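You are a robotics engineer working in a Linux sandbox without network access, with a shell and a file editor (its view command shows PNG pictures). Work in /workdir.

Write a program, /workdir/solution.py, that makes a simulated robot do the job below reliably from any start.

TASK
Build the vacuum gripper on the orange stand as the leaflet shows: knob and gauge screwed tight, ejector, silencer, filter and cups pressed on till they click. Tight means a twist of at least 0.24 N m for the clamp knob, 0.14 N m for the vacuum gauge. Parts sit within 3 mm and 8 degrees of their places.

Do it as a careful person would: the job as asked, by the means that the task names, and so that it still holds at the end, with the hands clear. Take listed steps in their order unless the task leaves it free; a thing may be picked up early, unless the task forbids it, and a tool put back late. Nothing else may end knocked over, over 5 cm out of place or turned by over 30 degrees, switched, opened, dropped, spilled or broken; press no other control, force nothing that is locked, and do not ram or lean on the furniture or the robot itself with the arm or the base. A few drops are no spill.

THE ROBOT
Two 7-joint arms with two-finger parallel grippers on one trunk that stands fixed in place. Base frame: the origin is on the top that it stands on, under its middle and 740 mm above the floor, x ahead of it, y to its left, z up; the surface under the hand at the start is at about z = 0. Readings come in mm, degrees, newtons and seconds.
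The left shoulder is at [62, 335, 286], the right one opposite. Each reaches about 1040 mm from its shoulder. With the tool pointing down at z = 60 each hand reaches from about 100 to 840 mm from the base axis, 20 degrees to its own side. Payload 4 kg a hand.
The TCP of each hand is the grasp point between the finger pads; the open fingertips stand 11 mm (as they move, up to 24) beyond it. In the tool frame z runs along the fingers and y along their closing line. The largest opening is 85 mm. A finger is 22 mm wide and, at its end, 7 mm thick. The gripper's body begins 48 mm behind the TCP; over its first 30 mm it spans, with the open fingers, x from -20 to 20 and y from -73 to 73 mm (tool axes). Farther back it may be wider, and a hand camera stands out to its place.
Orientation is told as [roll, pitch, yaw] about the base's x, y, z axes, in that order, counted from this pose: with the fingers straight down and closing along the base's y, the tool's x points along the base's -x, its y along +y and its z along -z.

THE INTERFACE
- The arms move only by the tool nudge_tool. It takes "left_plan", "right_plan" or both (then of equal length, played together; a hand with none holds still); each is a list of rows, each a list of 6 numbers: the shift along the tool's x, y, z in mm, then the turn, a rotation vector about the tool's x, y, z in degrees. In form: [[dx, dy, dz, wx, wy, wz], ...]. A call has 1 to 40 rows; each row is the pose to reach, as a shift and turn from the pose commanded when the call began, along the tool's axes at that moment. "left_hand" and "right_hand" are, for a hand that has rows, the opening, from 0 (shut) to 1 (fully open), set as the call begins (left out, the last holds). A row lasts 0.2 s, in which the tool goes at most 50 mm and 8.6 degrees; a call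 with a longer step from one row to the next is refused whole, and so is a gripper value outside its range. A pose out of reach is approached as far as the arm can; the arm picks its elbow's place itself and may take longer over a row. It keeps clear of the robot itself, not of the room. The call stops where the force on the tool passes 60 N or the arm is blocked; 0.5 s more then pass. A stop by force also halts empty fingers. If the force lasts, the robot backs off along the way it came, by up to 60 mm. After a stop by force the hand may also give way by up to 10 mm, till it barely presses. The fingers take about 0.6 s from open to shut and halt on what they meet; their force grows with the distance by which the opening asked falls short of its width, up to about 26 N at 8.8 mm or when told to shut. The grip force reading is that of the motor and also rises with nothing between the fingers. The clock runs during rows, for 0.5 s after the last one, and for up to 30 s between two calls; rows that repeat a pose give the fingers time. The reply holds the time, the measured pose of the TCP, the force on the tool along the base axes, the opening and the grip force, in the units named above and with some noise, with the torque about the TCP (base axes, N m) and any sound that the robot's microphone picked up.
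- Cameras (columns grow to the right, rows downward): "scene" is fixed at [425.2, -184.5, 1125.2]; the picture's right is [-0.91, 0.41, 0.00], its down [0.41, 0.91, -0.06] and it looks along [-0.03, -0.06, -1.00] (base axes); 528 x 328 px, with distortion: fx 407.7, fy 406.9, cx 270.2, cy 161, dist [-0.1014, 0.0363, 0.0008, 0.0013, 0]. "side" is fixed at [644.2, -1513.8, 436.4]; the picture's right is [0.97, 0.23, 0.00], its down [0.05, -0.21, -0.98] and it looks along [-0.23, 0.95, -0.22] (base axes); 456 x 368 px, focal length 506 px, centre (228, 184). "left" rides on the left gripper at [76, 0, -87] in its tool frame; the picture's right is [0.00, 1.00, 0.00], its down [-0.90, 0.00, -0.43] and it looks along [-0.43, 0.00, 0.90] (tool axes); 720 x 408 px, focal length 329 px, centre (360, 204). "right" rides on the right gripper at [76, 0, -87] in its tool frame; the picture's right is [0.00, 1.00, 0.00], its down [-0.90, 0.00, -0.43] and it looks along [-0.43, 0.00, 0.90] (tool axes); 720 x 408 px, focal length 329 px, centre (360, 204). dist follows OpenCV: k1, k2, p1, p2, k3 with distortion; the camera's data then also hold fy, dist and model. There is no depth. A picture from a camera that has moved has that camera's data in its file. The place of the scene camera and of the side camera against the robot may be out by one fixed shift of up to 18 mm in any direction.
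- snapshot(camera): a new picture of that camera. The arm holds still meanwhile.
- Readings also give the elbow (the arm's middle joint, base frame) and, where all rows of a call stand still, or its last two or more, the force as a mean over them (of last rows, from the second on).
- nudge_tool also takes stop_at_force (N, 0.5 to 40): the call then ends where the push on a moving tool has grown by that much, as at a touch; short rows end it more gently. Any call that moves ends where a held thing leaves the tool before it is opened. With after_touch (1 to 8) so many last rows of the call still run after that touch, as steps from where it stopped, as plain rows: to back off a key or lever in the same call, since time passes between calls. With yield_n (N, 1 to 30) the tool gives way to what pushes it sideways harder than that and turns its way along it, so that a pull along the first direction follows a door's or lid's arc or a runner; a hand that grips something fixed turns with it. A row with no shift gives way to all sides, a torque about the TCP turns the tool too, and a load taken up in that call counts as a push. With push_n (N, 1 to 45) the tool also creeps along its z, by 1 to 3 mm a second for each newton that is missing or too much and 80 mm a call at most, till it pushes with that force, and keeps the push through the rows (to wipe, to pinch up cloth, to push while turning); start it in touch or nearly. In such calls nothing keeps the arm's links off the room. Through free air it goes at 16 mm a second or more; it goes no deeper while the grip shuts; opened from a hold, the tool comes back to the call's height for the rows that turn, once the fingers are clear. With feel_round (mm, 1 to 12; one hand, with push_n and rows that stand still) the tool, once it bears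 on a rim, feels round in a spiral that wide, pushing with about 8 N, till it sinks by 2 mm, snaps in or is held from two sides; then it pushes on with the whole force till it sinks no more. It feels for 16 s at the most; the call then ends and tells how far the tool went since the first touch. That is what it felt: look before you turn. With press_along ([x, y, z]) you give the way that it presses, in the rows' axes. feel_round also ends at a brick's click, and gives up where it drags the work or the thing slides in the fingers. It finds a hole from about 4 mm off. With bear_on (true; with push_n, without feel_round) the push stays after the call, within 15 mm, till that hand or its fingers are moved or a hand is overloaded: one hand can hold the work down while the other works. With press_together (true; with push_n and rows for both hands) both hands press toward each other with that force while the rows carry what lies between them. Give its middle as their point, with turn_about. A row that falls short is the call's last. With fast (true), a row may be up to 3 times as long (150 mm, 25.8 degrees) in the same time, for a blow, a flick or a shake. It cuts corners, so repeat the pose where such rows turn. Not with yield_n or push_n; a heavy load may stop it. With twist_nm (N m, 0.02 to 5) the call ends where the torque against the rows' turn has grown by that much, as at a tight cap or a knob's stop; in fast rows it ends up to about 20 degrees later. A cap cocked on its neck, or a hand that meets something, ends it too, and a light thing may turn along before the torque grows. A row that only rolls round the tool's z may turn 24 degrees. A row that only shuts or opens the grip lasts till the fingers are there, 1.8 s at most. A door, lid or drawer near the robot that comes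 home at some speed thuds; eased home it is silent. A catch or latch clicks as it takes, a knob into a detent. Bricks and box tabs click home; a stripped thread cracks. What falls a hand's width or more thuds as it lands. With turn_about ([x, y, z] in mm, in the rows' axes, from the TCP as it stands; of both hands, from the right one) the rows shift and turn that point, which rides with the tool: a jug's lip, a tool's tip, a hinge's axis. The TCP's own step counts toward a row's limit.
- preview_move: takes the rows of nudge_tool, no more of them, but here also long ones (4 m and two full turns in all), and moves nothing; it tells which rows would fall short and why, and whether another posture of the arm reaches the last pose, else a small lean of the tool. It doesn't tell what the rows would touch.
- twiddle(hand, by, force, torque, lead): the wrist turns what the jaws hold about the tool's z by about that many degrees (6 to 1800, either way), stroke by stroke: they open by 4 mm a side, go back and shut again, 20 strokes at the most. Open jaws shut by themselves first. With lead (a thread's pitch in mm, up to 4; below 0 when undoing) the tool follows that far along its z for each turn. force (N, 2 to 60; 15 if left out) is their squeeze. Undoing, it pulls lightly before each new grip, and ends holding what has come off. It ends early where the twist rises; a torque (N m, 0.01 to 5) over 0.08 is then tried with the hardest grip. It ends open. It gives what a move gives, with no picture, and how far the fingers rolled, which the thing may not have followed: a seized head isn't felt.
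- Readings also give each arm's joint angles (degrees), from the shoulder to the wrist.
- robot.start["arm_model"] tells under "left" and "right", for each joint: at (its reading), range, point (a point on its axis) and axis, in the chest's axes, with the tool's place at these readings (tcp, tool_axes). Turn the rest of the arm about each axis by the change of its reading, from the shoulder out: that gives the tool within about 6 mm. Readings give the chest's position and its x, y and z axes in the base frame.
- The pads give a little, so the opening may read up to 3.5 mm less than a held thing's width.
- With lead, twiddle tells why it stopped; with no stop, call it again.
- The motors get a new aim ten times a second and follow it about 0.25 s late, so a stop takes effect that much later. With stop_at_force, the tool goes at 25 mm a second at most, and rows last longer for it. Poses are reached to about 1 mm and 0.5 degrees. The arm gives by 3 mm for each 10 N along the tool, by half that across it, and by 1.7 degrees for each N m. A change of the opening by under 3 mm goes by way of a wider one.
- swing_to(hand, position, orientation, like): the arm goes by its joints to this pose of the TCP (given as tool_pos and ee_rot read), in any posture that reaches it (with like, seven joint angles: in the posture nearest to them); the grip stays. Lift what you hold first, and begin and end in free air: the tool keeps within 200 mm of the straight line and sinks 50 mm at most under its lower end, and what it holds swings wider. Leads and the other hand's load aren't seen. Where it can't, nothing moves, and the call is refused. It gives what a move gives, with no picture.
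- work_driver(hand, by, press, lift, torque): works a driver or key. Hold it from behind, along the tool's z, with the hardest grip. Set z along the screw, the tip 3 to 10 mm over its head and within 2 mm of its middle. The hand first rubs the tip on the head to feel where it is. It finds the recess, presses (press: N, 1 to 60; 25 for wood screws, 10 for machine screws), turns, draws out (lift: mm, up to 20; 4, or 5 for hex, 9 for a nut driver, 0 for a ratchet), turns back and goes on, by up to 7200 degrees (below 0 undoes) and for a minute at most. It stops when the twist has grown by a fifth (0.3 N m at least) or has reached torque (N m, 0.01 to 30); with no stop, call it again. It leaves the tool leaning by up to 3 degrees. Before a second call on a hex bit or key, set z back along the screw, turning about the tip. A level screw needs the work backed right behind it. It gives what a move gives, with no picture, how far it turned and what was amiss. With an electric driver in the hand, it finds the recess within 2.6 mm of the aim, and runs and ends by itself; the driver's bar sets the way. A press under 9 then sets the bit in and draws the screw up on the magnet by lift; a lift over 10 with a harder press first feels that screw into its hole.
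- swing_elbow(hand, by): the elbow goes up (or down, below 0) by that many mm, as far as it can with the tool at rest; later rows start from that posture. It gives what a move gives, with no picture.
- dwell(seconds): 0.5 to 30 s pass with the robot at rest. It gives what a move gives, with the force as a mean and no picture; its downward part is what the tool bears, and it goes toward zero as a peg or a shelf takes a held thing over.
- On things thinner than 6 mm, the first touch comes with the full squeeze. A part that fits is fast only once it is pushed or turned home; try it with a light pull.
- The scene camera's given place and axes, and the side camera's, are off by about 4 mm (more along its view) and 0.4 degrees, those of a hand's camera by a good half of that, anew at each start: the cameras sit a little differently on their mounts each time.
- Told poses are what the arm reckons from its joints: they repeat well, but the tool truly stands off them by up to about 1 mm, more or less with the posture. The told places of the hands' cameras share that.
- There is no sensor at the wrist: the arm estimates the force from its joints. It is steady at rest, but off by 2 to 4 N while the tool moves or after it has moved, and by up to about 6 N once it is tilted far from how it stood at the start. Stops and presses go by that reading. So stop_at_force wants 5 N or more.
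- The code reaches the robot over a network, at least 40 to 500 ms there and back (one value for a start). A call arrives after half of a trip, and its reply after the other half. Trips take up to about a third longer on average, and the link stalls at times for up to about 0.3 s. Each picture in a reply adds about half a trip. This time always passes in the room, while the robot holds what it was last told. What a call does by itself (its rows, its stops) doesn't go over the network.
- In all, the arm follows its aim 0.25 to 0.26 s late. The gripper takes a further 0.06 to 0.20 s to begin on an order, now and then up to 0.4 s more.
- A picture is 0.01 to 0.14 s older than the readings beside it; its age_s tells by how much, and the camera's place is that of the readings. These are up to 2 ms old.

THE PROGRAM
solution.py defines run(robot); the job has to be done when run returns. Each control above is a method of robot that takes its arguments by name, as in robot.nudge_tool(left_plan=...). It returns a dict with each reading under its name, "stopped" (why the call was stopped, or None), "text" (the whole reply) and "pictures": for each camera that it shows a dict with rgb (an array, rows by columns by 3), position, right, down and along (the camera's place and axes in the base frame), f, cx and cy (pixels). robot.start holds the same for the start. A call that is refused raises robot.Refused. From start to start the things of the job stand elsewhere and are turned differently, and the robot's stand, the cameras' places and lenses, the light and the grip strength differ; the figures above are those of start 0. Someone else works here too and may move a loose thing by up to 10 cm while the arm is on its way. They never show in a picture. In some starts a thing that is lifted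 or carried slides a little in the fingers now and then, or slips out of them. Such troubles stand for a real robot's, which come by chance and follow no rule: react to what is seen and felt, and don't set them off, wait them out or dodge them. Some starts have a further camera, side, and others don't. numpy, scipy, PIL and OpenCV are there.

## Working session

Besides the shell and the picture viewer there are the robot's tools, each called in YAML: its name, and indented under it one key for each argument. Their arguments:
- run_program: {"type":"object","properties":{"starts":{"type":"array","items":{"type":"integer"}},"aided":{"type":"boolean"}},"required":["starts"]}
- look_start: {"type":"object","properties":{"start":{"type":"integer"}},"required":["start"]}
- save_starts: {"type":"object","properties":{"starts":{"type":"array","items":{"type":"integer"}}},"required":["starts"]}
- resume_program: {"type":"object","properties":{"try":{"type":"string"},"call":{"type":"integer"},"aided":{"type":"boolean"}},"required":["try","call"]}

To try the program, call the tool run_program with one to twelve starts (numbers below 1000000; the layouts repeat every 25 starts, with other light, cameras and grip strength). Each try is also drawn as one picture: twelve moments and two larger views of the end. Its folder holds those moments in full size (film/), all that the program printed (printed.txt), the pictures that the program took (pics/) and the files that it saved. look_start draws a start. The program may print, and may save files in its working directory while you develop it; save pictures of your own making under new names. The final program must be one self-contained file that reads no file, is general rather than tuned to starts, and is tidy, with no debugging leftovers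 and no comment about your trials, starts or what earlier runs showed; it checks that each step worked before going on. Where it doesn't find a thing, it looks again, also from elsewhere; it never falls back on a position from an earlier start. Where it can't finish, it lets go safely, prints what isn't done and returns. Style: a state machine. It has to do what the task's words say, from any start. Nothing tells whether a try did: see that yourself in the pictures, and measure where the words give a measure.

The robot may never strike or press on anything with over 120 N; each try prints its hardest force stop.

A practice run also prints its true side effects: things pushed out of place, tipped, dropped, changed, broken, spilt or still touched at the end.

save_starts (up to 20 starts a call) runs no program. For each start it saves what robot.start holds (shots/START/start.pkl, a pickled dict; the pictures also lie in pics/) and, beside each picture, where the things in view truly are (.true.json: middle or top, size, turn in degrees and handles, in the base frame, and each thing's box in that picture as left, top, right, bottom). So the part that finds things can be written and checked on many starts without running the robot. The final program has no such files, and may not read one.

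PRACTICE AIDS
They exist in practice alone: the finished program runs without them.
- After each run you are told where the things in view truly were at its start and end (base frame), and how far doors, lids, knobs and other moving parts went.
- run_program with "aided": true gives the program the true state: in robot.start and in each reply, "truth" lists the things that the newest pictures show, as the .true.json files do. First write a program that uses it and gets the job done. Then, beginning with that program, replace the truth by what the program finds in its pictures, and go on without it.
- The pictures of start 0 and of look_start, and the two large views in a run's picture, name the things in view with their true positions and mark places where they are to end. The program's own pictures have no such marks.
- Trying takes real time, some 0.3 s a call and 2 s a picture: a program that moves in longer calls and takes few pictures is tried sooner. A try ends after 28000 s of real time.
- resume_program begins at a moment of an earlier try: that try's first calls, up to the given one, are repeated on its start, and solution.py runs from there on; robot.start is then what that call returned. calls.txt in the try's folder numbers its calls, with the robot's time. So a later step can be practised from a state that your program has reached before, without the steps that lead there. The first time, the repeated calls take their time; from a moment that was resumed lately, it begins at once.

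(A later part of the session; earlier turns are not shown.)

View /workdir/tmp/show.png

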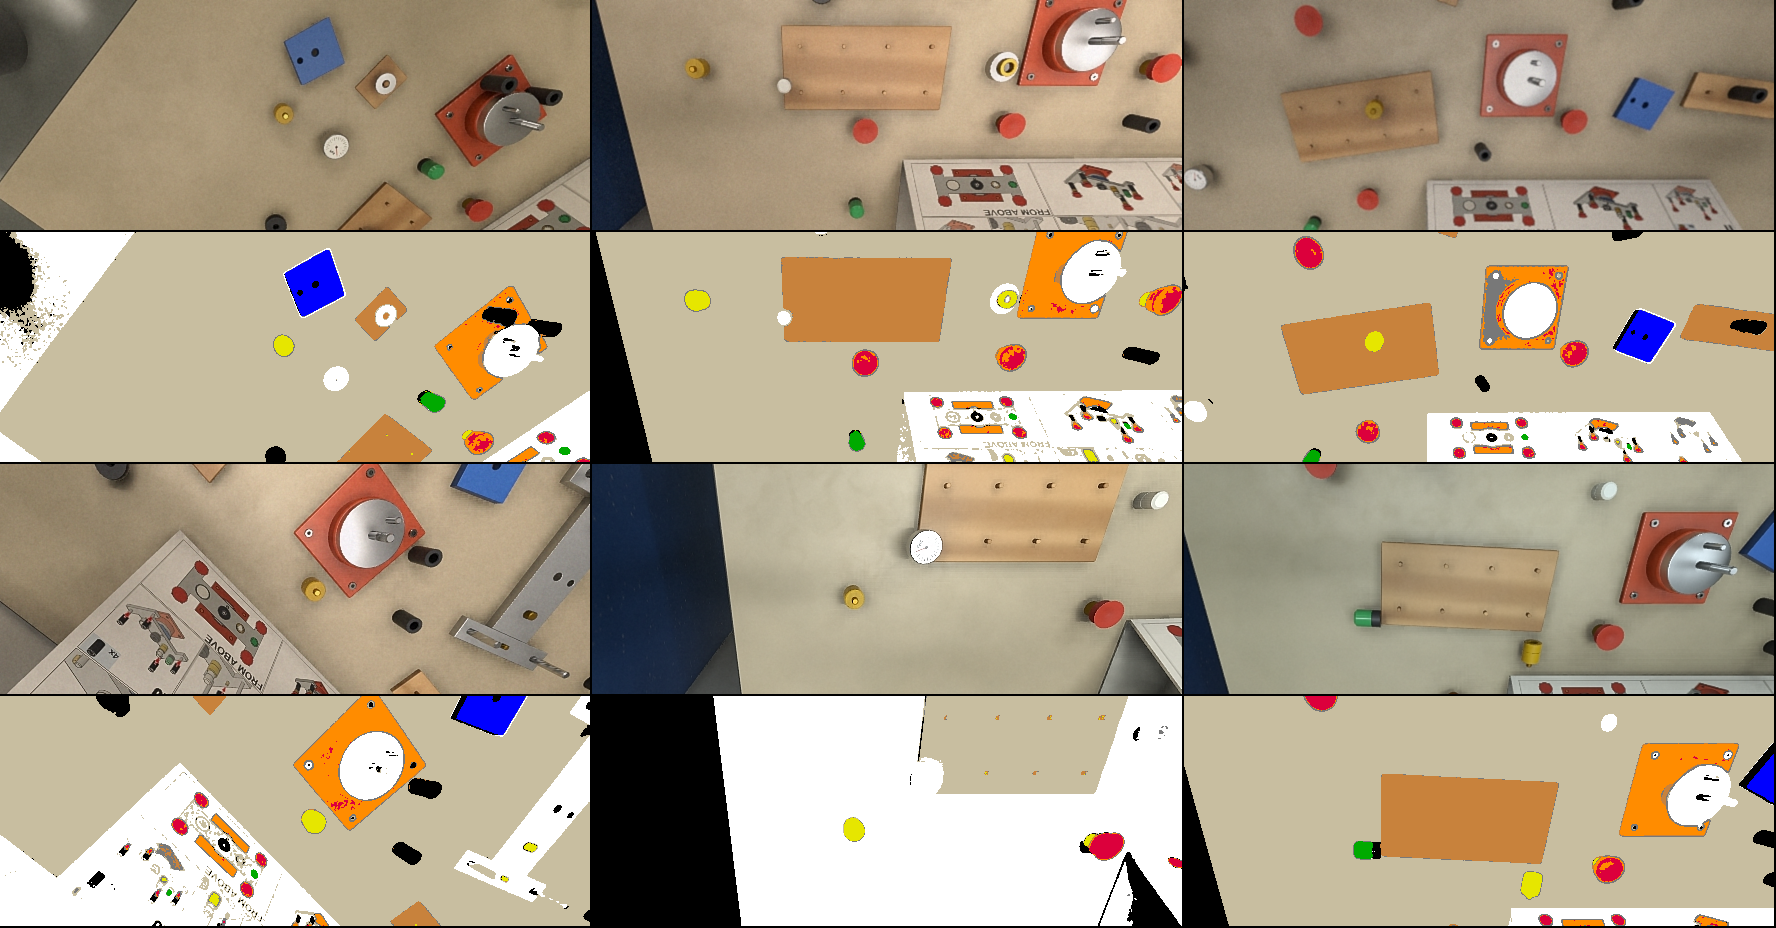

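```bash
cd /workdir; wc -l src/*.py tmp/*.py; cat src/a_head.py src/b_shapes.py src/c_kit.py
```

```text
   87 src/a_head.py
  188 src/b_shapes.py
   39 src/c_kit.py
   53 src/d_hand.py
   51 src/e_chain.py
  152 src/f_sight.py
   35 tmp/ba.py
  121 tmp/core0.py
   40 tmp/dev.py
   55 tmp/exp1.py
   53 tmp/exp2.py
   66 tmp/exp3.py
   55 tmp/exp_lib.py
   35 tmp/lib0.py
   21 tmp/m1.py
   23 tmp/m2.py
   45 tmp/m3.py
   12 tmp/m4.py
   32 tmp/m5.py
   28 tmp/m6.py
   27 tmp/m7.py
   13 tmp/m8.py
   37 tmp/m9.py
   14 tmp/mont.py
   11 tmp/mont2.py
   22 tmp/ortho.py
    8 tmp/show.py
   11 tmp/t_cal.py
    8 tmp/t_cal2.py
   16 tmp/t_chain.py
   12 tmp/t_paint.py
   17 tmp/truth.py
 1387 total
"""Builds the vacuum gripper on the orange stand, in the order of the leaflet.

Lengths are in mm, angles in degrees, forces in N. Poses are 4 x 4 matrices.
"""
import itertools
import math
from collections import namedtuple
from dataclasses import dataclass, field
from enum import Enum, auto
from functools import cached_property

import cv2
import numpy as np
from scipy.spatial.transform import Rotation

# ---------------------------------------------------------------- geometry

UP = np.array([0.0, 0.0, 1.0])


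def frame(rotation=None, origin=(0, 0, 0)):
    pose = np.eye(4)
    if rotation is not None:
        pose[:3, :3] = rotation
    pose[:3, 3] = origin
    return pose


def shift(x=0.0, y=0.0, z=0.0):
    return frame(None, (x, y, z))


def turn(x=0.0, y=0.0, z=0.0):
    """The turn by a rotation vector."""
    return frame(cv2.Rodrigues(np.radians(np.array([x, y, z], float)))[0])


def along(origin, direction):
    """A pose at the origin whose z has been tipped into the direction by the shortest way."""
    axis = np.cross(UP, direction)
    axis = unit(axis) if np.linalg.norm(axis) > 1e-6 else np.array([1.0, 0.0, 0.0])
    return shift(*origin) @ turn(*axis * angle_between(UP, direction))


def inverse(pose):
    return frame(pose[:3, :3].T, -pose[:3, :3].T @ pose[:3, 3])


def carry(pose, points):
    return np.asarray(points, float) @ pose[:3, :3].T + pose[:3, 3]


def unit(vectors):
    return vectors / np.maximum(np.linalg.norm(vectors, axis=-1, keepdims=True), 1e-9)


def wrap(angle):
    return (angle + 180.0) % 360.0 - 180.0


def heading(vector):
    return math.degrees(math.atan2(vector[1], vector[0]))


def angle_between(a, b):
    return math.degrees(math.acos(np.clip(unit(a) @ unit(b), -1, 1)))


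def difference(start, end):
    """Shift and rotation vector that lead from one pose to another, in the first one's axes."""
    step = inverse(start) @ end
    return np.r_[step[:3, 3], Rotation.from_matrix(step[:3, :3]).as_rotvec(degrees=True)]


def apart(a, b):
    """Distance between two points, seen from above."""
    return math.hypot(a[0] - b[0], a[1] - b[1])


def tilt_of(pose):
    return angle_between(pose[:3, 2], UP)


def grid(*axes):
    return np.stack(np.meshgrid(*axes, indexing="ij"), -1).reshape(-1, len(axes))


# ---------------------------------------------------------------- shapes

TABLE, WOOD, ORANGE, RED, BLUE, GREEN, BRASS, BLACK, WHITE, SHINY = range(10)

# A round solid has the radius a at z0 and b at z1; a box has the half sizes a and b.
# edges names those that show in a picture: b(ottom), t(op), s(ides).
Solid = namedtuple("Solid", "round x y z0 z1 a b paint edges")


def drum(z0, z1, radius, paint, top=None, x=0.0, y=0.0, edges="bts"):
    return Solid(True, x, y, z0, z1, radius, radius if top is None else top, paint, edges)


def box(z0, z1, half_x, half_y, paint, x=0.0, y=0.0, edges="bts"):
    return Solid(False, x, y, z0, z1, half_x, half_y, paint, edges)


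def hole(z, radius, x=0.0, y=0.0):
    return drum(z - 0.05, z + 0.05, radius, BLACK, x=x, y=y, edges="t")


def pin(z0, z1, radius, paint, x=0.0, y=0.0):
    return [drum(z0, z1 - 1, radius, paint, x=x, y=y, edges="bs"),
            drum(z1 - 1, z1, radius, paint, radius - 1, x, y, "t")]


def line(start, end, count=None):
    """Points along a line, each followed by the line's direction."""
    start, end = np.array(start, float), np.array(end, float)
    count = count or int(np.clip(np.linalg.norm(end - start) / 2, 3, 30))
    part = (np.arange(count)[:, None] + 0.5) / count
    return np.c_[start + part * (end - start), np.tile(unit(end - start), (count, 1))]


def slab(origin, rays, low, high):
    first, second = (low - origin) / rays, (high - origin) / rays
    return np.minimum(first, second), np.maximum(first, second)


class Shape:
    """A rigid thing, made of boxes and round solids that stand along its z."""

    def __init__(self, solids, lines=()):
        self.solids = solids
        self.lines = list(lines)
        self.height = max(s.z1 for s in solids)
        spans = np.array([(max(s.a, s.b),) * 2 if s.round else (s.a, s.b) for s in solids])
        places = np.array([(s.x, s.y) for s in solids])
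        low = np.r_[(places - spans).min(0), min(s.z0 for s in solids)]
        high = np.r_[(places + spans).max(0), self.height]
        self.middle, self.half = (low + high) / 2, (high - low) / 2
        self.reach = float(np.linalg.norm(self.half))

    @cached_property
    def fixed_edges(self):
        found = list(self.lines)
        for s in self.solids:
            corners = [(s.x + i * s.a, s.y + j * s.b) for i, j in ((1, 1), (-1, 1), (-1, -1), (1, -1))]
            for name, z, radius in (("b", s.z0, s.a), ("t", s.z1, s.b)):
                if name in s.edges and s.round:
                    angles = np.linspace(0, 2 * np.pi, int(np.clip(4 * radius, 16, 80)), endpoint=False)
                    cos, sin = np.cos(angles), np.sin(angles)
                    found.append(np.c_[s.x + radius * cos, s.y + radius * sin, z + 0 * cos, -sin, cos, 0 * cos])
                elif name in s.edges:
                    found += [line((*corners[i - 1], z), (*corners[i], z)) for i in range(4)]
            if "s" in s.edges and not s.round:
                found += [line((*corner, s.z0), (*corner, s.z1)) for corner in corners]
        return found

    @cached_property
    def balls(self):
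        """Balls (x, y, z, radius) that about fill the shape."""
        def spaced(low, high, radius):
            count = max(1, math.ceil((high - low) / radius) - 1)
            return np.linspace(low + radius, high - radius, count)

        found = []
        for s in self.solids:
            half_x, half_y = (max(s.a, s.b),) * 2 if s.round else (s.a, s.b)
            radius = min(half_x, half_y, (s.z1 - s.z0) / 2)
            if radius > 1:
                places = grid(spaced(-half_x, half_x, radius), spaced(-half_y, half_y, radius),
                              spaced(s.z0, s.z1, radius))
                if s.round:
                    out = np.linalg.norm(places[:, :2], axis=1, keepdims=True)
                    places[:, :2] *= np.minimum(1, (half_x - radius) / np.maximum(out, 1e-6))
                found.append(np.c_[places + (s.x, s.y, 0), np.full(len(places), radius)])
        return np.vstack(found)

    def edges(self, eye):
        """Edge points and their directions, with the round solids' outlines as the eye sees them."""
        found = list(self.fixed_edges)
        for s in self.solids:
            offset = complex(eye[0] - s.x, eye[1] - s.y)
            radius = s.a + (s.b - s.a) * (eye[2] - s.z0) / (s.z1 - s.z0)
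            if s.round and "s" in s.edges and abs(radius) < abs(offset):
                for side in (1, -1):
                    angle = np.angle(offset) + side * math.acos(radius / abs(offset))
                    cos, sin = math.cos(angle), math.sin(angle)
                    found.append(line((s.x + s.a * cos, s.y + s.a * sin, s.z0),
                                      (s.x + s.b * cos, s.y + s.b * sin, s.z1)))
        return np.vstack(found)

    def cast(self, eye, rays):
        """How far each ray gets before it meets the shape, and the paint that it meets."""
        depth, paint = np.full(len(rays), np.inf), np.full(len(rays), TABLE)
        dx, dy, dz = np.where(np.abs(rays) < 1e-9, 1e-9, rays).T
        for s in self.solids:
            x, y = eye[0] - s.x, eye[1] - s.y
            near, far = slab(eye[2], dz, s.z0, s.z1)
            if s.round:
                slope = (s.b - s.a) / (s.z1 - s.z0)
                radius, growth = s.a + slope * (eye[2] - s.z0), slope * dz
                a = dx * dx + dy * dy - growth * growth + 1e-12
                b = x * dx + y * dy - radius * growth
                c = x * x + y * y - radius * radius
                square = b * b - a * c
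                flank = (-b - np.sqrt(np.abs(square))) / a
                on_cap = (a * near + 2 * b) * near + c < 0
                near = np.where(on_cap, near, np.where((square > 0) & (flank > near), flank, np.inf))
            else:
                for origin, along, half in ((x, dx, s.a), (y, dy, s.b)):
                    low, high = slab(origin, along, -half, half)
                    near, far = np.maximum(near, low), np.minimum(far, high)
            hit = (near < far) & (near > 0) & (near < depth)
            depth[hit], paint[hit] = near[hit], s.paint
        return depth, paint

    def distance(self, points):
        """Distance of each point from the shape, below zero inside it."""
        best = np.full(len(points), np.inf)
        for s in self.solids:
            x, y = points[:, 0] - s.x, points[:, 1] - s.y
            over = np.maximum(s.z0 - points[:, 2], points[:, 2] - s.z1)
            if s.round:
                gaps = np.array([np.hypot(x, y) - np.interp(points[:, 2], (s.z0, s.z1), (s.a, s.b)), over])
            else:
                gaps = np.array([np.abs(x) - s.a, np.abs(y) - s.b, over])
            best = np.minimum(best, np.linalg.norm(np.maximum(gaps, 0), axis=0) + np.minimum(gaps.max(0), 0))
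        return best


@dataclass(eq=False)
class Body:
    """A shape at a pose."""
    shape: Shape
    pose: np.ndarray

    @property
    def middle(self):
        return carry(self.pose, self.shape.middle)

    def cast(self, eye, rays):
        return self.shape.cast(carry(inverse(self.pose), eye), rays @ self.pose[:3, :3])

    def distance(self, points):
        return self.shape.distance(carry(inverse(self.pose), points))

    def balls(self):
        return carry_balls(self.pose, self.shape.balls)


def carry_balls(pose, balls):
    return np.c_[carry(pose, balls[:, :3]), balls[:, 3]]


def clearance(balls, bodies, enough=30.0):
    """The narrowest gap between the balls and the bodies, as far as it is less than enough."""
    for body in bodies:
        near = balls[np.linalg.norm(balls[:, :3] - body.middle, axis=1) - balls[:, 3] < body.shape.reach + enough]
        if len(near):
            enough = min(enough, float((body.distance(near[:, :3]) - near[:, 3]).min()))
    return enough


def cast_all(bodies, eye, rays):
    """How far each ray gets before it meets one of the bodies, and the paint that it meets."""
    depth, paint = np.full(len(rays), np.inf), np.full(len(rays), TABLE)
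    for body in bodies:
        offset = body.middle - eye
        near = np.flatnonzero(offset @ offset - np.maximum(rays @ offset, 0) ** 2 < body.shape.reach ** 2)
        if len(near):
            far, colour = body.cast(eye, rays[near])
            first = far < depth[near]
            depth[near[first]], paint[near[first]] = far[first], colour[first]
    return depth, paint


# ---------------------------------------------------------------- the kit

STEMS = [(i * 88.0, j * 48.0) for i in (1, -1) for j in (1, -1)]
GAUGE_AT, EJECTOR_AT, FILTER_AT, PIN_AT = 58.0, -46.0, -88.0, -19.0


def tray_shape(half_width, rows):
    pegs = [drum(9, 17, 2.4, WOOD, x=x, y=y, edges="") for x in (-78, -26, 26, 78) for y in rows]
    return Shape([box(0, 9, 99.5, half_width, WOOD, edges="t"), *pegs])


SHAPES = {
    "stand": Shape([box(0, 8, 49.8, 49.8, ORANGE), drum(8, 28, 34, ORANGE, edges="b"), drum(28, 40, 31.4, SHINY),
                    *pin(40, 81, 4, SHINY), *pin(40, 61, 3, SHINY, y=PIN_AT)]),
    "wide tray": tray_shape(47.5, (-26, 26)),
    "narrow tray": tray_shape(21.5, (0,)),
    "washer rest": Shape([box(0, 4, 24.8, 19.8, WOOD, edges="t"), drum(4, 13, 7, WOOD, edges=""),
                          drum(13, 19, 3.4, WOOD, edges="t")]),
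    "adapter plate": Shape([box(0, 12, 27, 27, BLUE), hole(12, 4.6), hole(12, 3.6, y=PIN_AT)]),
    "gripper frame": Shape(
        [box(0, 12, 74.8, 26, WHITE, edges="t"), box(0, 12, 12.8, 60.6, WHITE, x=87.6, edges="t"),
         box(0, 12, 12.8, 60.6, WHITE, x=-87.6, edges="t"), hole(12, 4.6), hole(12, 3.6, y=PIN_AT),
         *pin(12, 20.7, 4.9, BRASS, x=GAUGE_AT), *pin(12, 21, 4.9, BRASS, x=EJECTOR_AT),
         *pin(12, 21, 2.9, BRASS, x=FILTER_AT), *(s for x, y in STEMS for s in pin(12, 58, 4, SHINY, x, y))]),
    "washer": Shape([drum(0, 4, 11.9, WHITE), hole(4, 4.6), hole(0, 4.6)]),
    "clamp knob": Shape([drum(0, 5, 12, BLACK), drum(5, 16, 15.8, BLACK), hole(16, 4.6), hole(0, 4.6)]),
    "vacuum gauge": Shape([drum(0, 10.7, 9.6, BRASS), drum(10.7, 25.7, 16.4, SHINY),
                           drum(25.7, 27, 16.4, WHITE, 15, edges="t"), hole(0, 5.3)]),
    "ejector": Shape([drum(0, 25, 10.9, BRASS), *pin(25, 34, 3.2, BRASS), hole(0, 5.3)]),
    "silencer": Shape([drum(0, 22, 8, WHITE), drum(22, 24, 8, WHITE, 6, edges="t"), hole(0, 3.6)]),
    "air filter": Shape([drum(0, 10.3, 10.4, BLACK), drum(10.3, 28.7, 10.4, GREEN, edges="ts"),
                         drum(28.7, 32, 10.4, GREEN, 7.5, edges="t")]),
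    "stem sleeve": Shape([drum(0, 36, 8.9, BLACK), hole(36, 4.6), hole(0, 4.6)]),
    "suction cup": Shape([drum(0, 11, 8.9, BRASS, edges="bs"), drum(11, 15.8, 9, RED, 13.9, edges="t"),
                          drum(15.8, 19.5, 13.9, RED, 9, edges=""), drum(19.5, 27, 9, RED, 16.1, edges="t"),
                          hole(0, 4.4)]),
}
```

```bash
cd /workdir; cat src/d_hand.py src/e_chain.py src/f_sight.py; cat tmp/dev.py tmp/truth.py
```

```text
# ---------------------------------------------------------------- the hand, in tool axes

FULL_OPENING = 85.0
LENS = shift(75.7, 0, -87.6) @ turn(y=-25.48) @ turn(z=90)
DOWNWARD = turn(y=180)


def tip_length(opening):
    """How far the fingertips stand beyond the TCP; the fingers swing on links."""
    return math.sqrt(56.21 ** 2 - (opening / 2 - 5.87) ** 2) - 31.93


def pad_shape(opening):
    """The two pads, with those of their edges that show in the hand's picture."""
    tip, gap = tip_length(opening), opening / 2
    solids, lines = [], []
    for side in (1, -1):
        solids.append(box(tip - 35, tip - 2, 9, 2, BLACK, y=side * (gap + 3.5), edges=""))
        for start, end, count in (((5, 0.33, 0), (-6, 0.33, 0), 12),
                                  ((-11.1, 0.33, -6), (-11.1, 0.33, -35), 20),
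                                  ((10.3, 1.5, -2.3), (10.3, 6, -2.3), 12),
                                  ((11.1, 6.9, -6), (11.1, 6.9, -35), 16),
                                  ((11.1, 1.76, -6), (11.1, 1.76, -35), 16),
                                  ((11.1, 3, -37.5), (11.1, 6.3, -37.5), 10)):
            lines.append(line(*[(x, side * (gap + y), tip + z) for x, y, z in (start, end)], count))
    return Shape(solids, lines)


def finger_shape(opening):
    """What the fingers and their links hide from the hand's camera."""
    tip, gap = tip_length(opening), opening / 2
    solids = [box(-90, tip - 55, 24, 72, BLACK)]
    for side in (1, -1):
        solids += [box(tip - 38, tip + 0.5, 11.7, 3.8, BLACK, y=side * (gap + 3.5)),
                   box(tip - 42, tip - 9, 9, 4, BLACK, y=side * (gap + 10)),
                   box(tip - 62, tip - 36, 16, 16, BLACK, y=side * (gap + 17))]
    return Shape(solids)


def hand_balls(opening):
    """Balls (x, y, z, radius) that fill the hand: fingers, links, body, camera and wrist."""
    tip, gap = tip_length(opening), opening / 2
    balls = [(0, 0, z, 46) for z in (-125, -165, -205, -245)]
    balls += [(82, 0, -100, 27), (52, 0, -112, 22), (-50, 0, -110, 26), (58, 0, -172, 30)]
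    for side in (1, -1):
        balls += [(x, side * (gap + 3.7), tip - z, 3.7) for x in (-7.3, 0, 7.3) for z in (3.7, 10, 17, 24, 31)]
        balls += [(x, side * (gap + 7.5), tip - z, 6) for x in (-4, 4) for z in (15, 24, 33)]
        balls += [(x, side * (gap + 10), tip - 47, 10) for x in (-10, 10)]
        balls += [(0, side * (gap + 19), tip - 50, 14), (0, side * (0.6 * gap + 31), tip / 2 - 62, 16),
                  (0, side * (0.2 * gap + 48), -80, 16), (0, side * 20, -70, 22), (0, side * 22, -95, 30)]
    return np.array(balls, float)


# ---------------------------------------------------------------- kinematics


class Chain:
    """The joints of one arm. Its postures keep the elbow above the line from shoulder to wrist."""

    def __init__(self, model, chest):
        self.limits = np.array(model["range"], float)
        self.points = carry(chest, model["point"])
        self.axes = unit(np.array(model["axis"], float) @ chest[:3, :3].T)
        self.tool = chest @ frame(np.array(model["tool_axes"], float).T, model["tcp"])
        self.points, self.axes, self.tool = self.forward(-np.array(model["at"], float))
        self.signs = np.sign(self.axes.sum(1))
        self.shoulder = np.r_[self.points[0, :2], self.points[1, 2]]
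        self.sideways = self.points[5, 1] - self.shoulder[1]
        self.upper, self.fore, self.hand = np.diff([*self.points[[1, 3, 5], 2], self.tool[2, 3]])

    def forward(self, joints):
        """The joints' places and axes, and the pose of the tool."""
        moved, points, axes = np.eye(4), [], []
        for point, axis, angle in zip(self.points, self.axes, joints):
            points.append(carry(moved, point))
            axes.append(moved[:3, :3] @ axis)
            rotation = turn(*axis * angle)[:3, :3]
            moved = moved @ frame(rotation, point - rotation @ point)
        return np.array(points), np.array(axes), moved @ self.tool

    def solve(self, pose):
        """Joint angles for a pose of the tool, or None where it is out of reach."""
        x, y, height = carry(pose, (0, 0, -self.hand)) - self.shoulder
        out = math.sqrt(max(x * x + y * y - self.sideways ** 2, 0))
        cosine = (out ** 2 + height ** 2 - self.upper ** 2 - self.fore ** 2) / (2 * self.upper * self.fore)
        if abs(cosine) >= 1:
            return None
        bend = math.acos(cosine)
        bearing = math.degrees(math.atan2(y, x) - math.atan2(self.sideways, out))
        lift = math.atan2(out, height) - math.atan2(self.fore * math.sin(bend), self.upper + self.fore * cosine)
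        lift, bend = math.degrees(lift), math.degrees(bend)
        rest = (turn(z=bearing) @ turn(y=lift + bend))[:3, :3].T @ pose[:3, :3] @ self.tool[:3, :3].T
        twist = (heading(rest[:, 2]) + 90) % 180 - 90
        rest = turn(z=-twist)[:3, :3] @ rest
        nod, roll = heading((rest[2, 2], rest[0, 2])), heading((rest[1, 1], rest[1, 0]))
        return self.signs * wrap(np.array([bearing, lift, 0, bend, twist, nod, roll]))

    def slack(self, joints):
        """How far the tightest joint is from its limit."""
        if joints is None:
            return -math.inf
        return float(np.minimum(joints - self.limits[:, 0], self.limits[:, 1] - joints).min())


# ---------------------------------------------------------------- pictures


def ramp(values, low, high):
    """Runs from -1 at low to 1 at high."""
    return np.clip((values - low) * (2 / (high - low)) - 1, -1, 1)


def tones(colours):
    """Lightness, and red and blue against green, from the logarithms of colours."""
    return colours.mean(-1), colours[..., 0] - colours[..., 1], colours[..., 2] - colours[..., 1]


class View:
    """A picture of a hand camera. Its hiders are the robot's own parts that stood in front of it."""

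    def __init__(self, picture, pose, hiders=()):
        self.rgb = picture["rgb"]
        self.image = cv2.GaussianBlur(self.rgb.astype(np.float32), (0, 0), 0.6)
        self.size = np.array(self.rgb.shape[1::-1])
        self.focal, self.centre = picture["f"], np.array([picture["cx"], picture["cy"]], float)
        self.pose, self.hiders = pose, list(hiders)
        self.paints = None

    @property
    def eye(self):
        return self.pose[:3, 3]

    def project(self, points):
        local = (points - self.eye) @ self.pose[:3, :3]
        return self.centre + self.focal * local[..., :2] / np.maximum(local[..., 2:], 1.0)

    def rays(self, pixels):
        flat = (np.asarray(pixels, float) - self.centre) / self.focal
        return unit(np.concatenate([flat, np.ones_like(flat[..., :1])], -1) @ self.pose[:3, :3].T)

    def on_level(self, pixels, height):
        rays = self.rays(pixels)
        return self.eye + rays * (height - self.eye[2]) / np.minimum(rays[..., 2:], -0.05)

    def contains(self, pixels, border=3):
        return ((pixels > border) & (pixels < self.size - 1 - border)).all(-1)

    def shows(self, points, hiders=()):
        """Which points are in the picture with nothing in front of them."""
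        shown = self.contains(self.project(points))
        offsets = points[shown] - self.eye
        depth, _ = cast_all([*self.hiders, *hiders], self.eye, unit(offsets))
        shown[shown] = depth > np.linalg.norm(offsets, axis=1) - 0.7
        return shown

    def table_colour(self):
        """The logarithm of the colour that prevails on the table right in front of the robot."""
        points = grid(np.arange(100, 400, 6), np.arange(-400, 400, 6), [0.0])
        columns, rows = self.project(points[self.shows(points)]).astype(int).T
        colours = np.log(self.image[rows, columns] + 6)
        return np.median(colours - colours[:, 1:2], axis=0) + np.median(colours[:, 1])

    def judge_paints(self, table_colour):
        """Rates each pixel from -1 to 1 for each paint, by its colour against the table around it."""
        colours = np.log(self.image + 6) - table_colour.astype(np.float32)
        coarse = cv2.resize(colours, tuple(self.size // 6), interpolation=cv2.INTER_AREA)
        local = np.zeros_like(coarse)
        for width in (40, 10):
            light, red, blue = tones(coarse - local)
            plain = ((np.hypot(red, blue) < 0.07) & (np.abs(light) < 0.2 + width / 80)).astype(np.float32)
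            total = cv2.GaussianBlur(coarse * plain[..., None], (0, 0), width) + 0.02 * local
            local = total / (cv2.GaussianBlur(plain, (0, 0), width)[..., None] + 0.02)
        light, red, blue = tones(colours - cv2.resize(local, tuple(self.size)))
        rules = {
            TABLE: (ramp(np.hypot(red, blue) + 0.1 * np.minimum(light, 0), 0.11, 0.05), ramp(light, -0.9, -0.6)),
            WOOD: (ramp(red, 0.05, 0.13), ramp(red, 0.45, 0.33), ramp(blue + red, -0.25, -0.12), ramp(blue, 0, -0.06)),
            ORANGE: (ramp(red, 0.3, 0.45), ramp(blue + red, 0, 0.2)),
            RED: (ramp(red, 0.3, 0.5), ramp(blue + 0.13 * red, -0.04, 0.04)),
            BLUE: (ramp(blue, 0.27, 0.42), ramp(light, -1.1, -0.8)),
            GREEN: (ramp(red, -0.15, -0.3), ramp(blue, 0.15, 0)),
            BRASS: (ramp(blue + red, -0.12, -0.28), ramp(red, -0.2, -0.05)),
            BLACK: (ramp(light - 2 * np.clip(blue, 0, 0.15), -0.6, -0.9), ramp(red, 0.35, 0.2), ramp(blue, -0.4, -0.2)),
            WHITE: (ramp(blue - red + 0.2 * np.maximum(light, 0), 0.06, 0.14), ramp(light, -0.75, -0.45),
                    ramp(np.abs(blue), 0.33, 0.25), ramp(np.abs(red), 0.25, 0.17)),
            SHINY: (0 * light,)}
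        self.paints = np.stack([np.min(rules[paint], axis=0) for paint in sorted(rules)]).astype(np.float32)

    def nearest_edges(self, pixels, normals, reach):
        """How far along each normal the picture has an edge, and how much that edge counts."""
        steps = np.arange(-reach - 1, reach + 1.01, 0.5)
        profile = 0
        for aside in (-1, 0, 1):
            places = pixels + aside * normals[:, ::-1] * (1, -1)
            places = (places[:, None] + normals[:, None] * steps[:, None]).astype(np.float32)
            profile += cv2.remap(self.image, places, None, cv2.INTER_CUBIC, borderMode=cv2.BORDER_REPLICATE) / 3
        slope = np.linalg.norm(profile[:, 2:] - profile[:, :-2], axis=2)
        before, peak, after, steps = slope[:, :-2], slope[:, 1:-1], slope[:, 2:], steps[2:-2]
        merit = ((peak >= after) & (peak > before)) * np.sqrt(peak) * np.exp(-0.5 * (steps / reach) ** 2)
        best = np.arange(len(pixels)), merit.argmax(1)
        bend = np.minimum(before[best] - 2 * peak[best] + after[best], -1e-6)
        offsets = steps[best[1]] + np.clip(0.25 * (before[best] - after[best]) / bend, -0.5, 0.5)
        return offsets, np.clip((peak[best] - 3) / 15, 0, 1) * (merit[best] > 0)


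def edge_equations(view, bodies, hiders, anchor, reach):
    """Per visible edge point: its pixels per step of the anchor, its offset and its weight."""
    edges = []
    for body in bodies:
        found = body.shape.edges(carry(inverse(body.pose), view.eye))
        edges.append(np.c_[carry(body.pose, found[:, :3]), found[:, 3:] @ body.pose[:3, :3].T])
    edges = np.vstack(edges)
    points, directions = np.hsplit(edges[view.shows(edges[:, :3], [*bodies, *hiders])], 2)
    if not len(points):
        return np.zeros((0, 8))
    pixels = view.project(points)
    normals = unit(view.project(points + 0.1 * directions) - pixels)[:, ::-1] * (1, -1)
    axes = anchor[:3, :3].T
    moves = [*axes, *(np.radians(np.cross(axis, points - anchor[:3, 3])) for axis in axes)]
    rates = [((view.project(points + 0.01 * move) - pixels) * normals).sum(1) * 100 for move in moves]
    return np.column_stack([*rates, *view.nearest_edges(pixels, normals, reach)])


def fit_edges(views, bodies, spread, reaches, hiders=(), anchor=None):
    """Moves the bodies as one till their edges lie on those in the views.

    The spread tells how far they may be expected to shift and turn, in the anchor's axes.
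    Returns the move, as a pose to put in front of theirs, and the share of the edges that were found.
    """
    anchor = bodies[0].pose if anchor is None else anchor
    stiffness = np.diag(1 / np.maximum(spread, 1e-3) ** 2)
    total, move, share = np.zeros(6), np.eye(4), 0.0
    for reach in reaches:
        moved = [Body(body.shape, move @ body.pose) for body in bodies]
        rows = np.vstack([edge_equations(view, moved, hiders, move @ anchor, reach) for view in views])
        if len(rows) < 8:
            return move, 0.0
        rates, offsets, weights = rows[:, :6], rows[:, 6], rows[:, 7]
        step = np.zeros(6)
        for _ in range(8):
            trust = weights / (1 + (4 * (rates @ step - offsets) / reach) ** 2)
            step = np.linalg.solve(rates.T @ (trust[:, None] * rates) + stiffness,
                                   rates.T @ (trust * offsets) - stiffness @ total)
        total += step
        move = anchor @ shift(*total[:3]) @ turn(*total[3:]) @ inverse(anchor)
        share = float(np.mean(np.sqrt(weights) * (np.abs(rates @ step - offsets) < 0.8)))
    return move, share


def calibrate_lens(picture, opening):
    """The camera's true pose in the tool's axes, from where the open fingers show in its picture."""
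    pads = Body(pad_shape(opening), np.eye(4))
    move, _ = fit_edges([View(picture, LENS)], [pads], (2.5, 2.5, 5, 0.2, 0.2, 0.2),
                        (16, 12, 8, 6, 4, 3, 2, 2, 1.5), anchor=LENS)
    return inverse(move) @ LENS


import sys,pickle,glob,time,os
sys.path.insert(0,'/workdir/tmp')
def load(upto='z'):
    return ''.join(open(f).read() for f in sorted(glob.glob('/workdir/src/*.py')) if os.path.basename(f)[0]<=upto)
def start(s): return pickle.load(open(f'/workdir/shots/{s}/start.pkl','rb'))
def tiles(T,n,name='/workdir/tmp/show.png'):
    import numpy as np,cv2
    T=list(T); h=max(t.shape[0] for t in T); w=max(t.shape[1] for t in T)
    T=[np.pad(t,((0,h-t.shape[0]+2),(0,w-t.shape[1]+2),(0,0))) for t in T]
    while len(T)%n: T.append(T[0]*0)
    cv2.imwrite(name,np.vstack([np.hstack(T[i:i+n]) for i in range(0,len(T),n)])[...,::-1])
def overlay(g,view,bodies,hiders=(),size=500,pad=8,box=None):
    import numpy as np,cv2
    P=[]
    for b in bodies:
        e=b.shape.edges(g['carry'](g['inverse'](b.pose),view.eye)); P.append(g['carry'](b.pose,e[:,:3]))
    P=np.vstack(P); P=P[view.shows(P,[*bodies,*hiders])]; uv=view.project(P)
    if len(uv)==0: return np.zeros((10,10,3),np.uint8)
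    lo=np.maximum(uv.min(0).astype(int)-pad,0); hi=uv.max(0).astype(int)+pad+1
    if box: lo,hi=np.array(box[:2]),np.array(box[2:])
    im=view.rgb[lo[1]:hi[1],lo[0]:hi[0]]; k=size/max(im.shape[:2])
    im=cv2.resize(im,None,fx=k,fy=k,interpolation=cv2.INTER_CUBIC)
    for a in (uv-lo+.5)*k-.5: cv2.circle(im,tuple(np.round(a).astype(int)),1,(0,255,255),-1)
    return im
def mkview(g,pic,pos,lens,width=85.0):
    import numpy as np
    tool=g['frame'](np.array([pic['right'],pic['down'],pic['along']]).T@g['LENS'][:3,:3].T,pos)
    v=g['View'](pic,tool@lens,[g['Body'](g['finger_shape'](min(width,85)),tool)]); v.tool=tool
    return v
def ortho(v,c,half,z,res=0.5,yaw=0):
    import numpy as np,cv2
    a=np.arange(-half[0],half[0],res); b=np.arange(-half[1],half[1],res)
    X,Y=np.meshgrid(a,-b); co,si=np.cos(np.radians(yaw)),np.sin(np.radians(yaw))
    P=np.stack([c[0]+co*X-si*Y,c[1]+si*X+co*Y,0*X+z],-1)
    im=cv2.remap(v.rgb,v.project(P).astype(np.float32),None,cv2.INTER_CUBIC)
    for t in np.arange(-400,401,20):
        u=int(round((t+half[0])/res)); w=int(round((half[1]-t)/res))
        if 0<=u<im.shape[1]: im[:6,u]=255; im[-6:,u]=255; cv2.putText(im,str(t),(u-10,18),0,.33,(0,0,255),1)
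        if 0<=w<im.shape[0]: im[w,:6]=255; im[w,-6:]=255; cv2.putText(im,str(t),(8,w+4),0,.33,(0,0,255),1)
    return im
import json,glob
def truth(s):
    out=[]
    for c in ('scene','left','right','side'):
        try: T=json.load(open(f'/workdir/shots/{s}/pics/000_{c}.true.json'))['things']
        except FileNotFoundError: continue
        for t in T:
            if not any(o['name']==t['name'] and o['centre']==t['centre'] for o in out): out.append(t)
    return out
if __name__=='__main__':
    for s in range(25):
        T=truth(s)
        print(s,len(T),[ (t['name'],t['centre'],t['tilt'],t['foot_top_z']) for t in T if t['tilt']!=0 or t['foot_top_z'][0]!=0 and t['name']!='washer'])
    keys=set()
    for s in range(25):
        for t in truth(s): keys|=set(t); keys.add(t['name'])
    print(keys)
```

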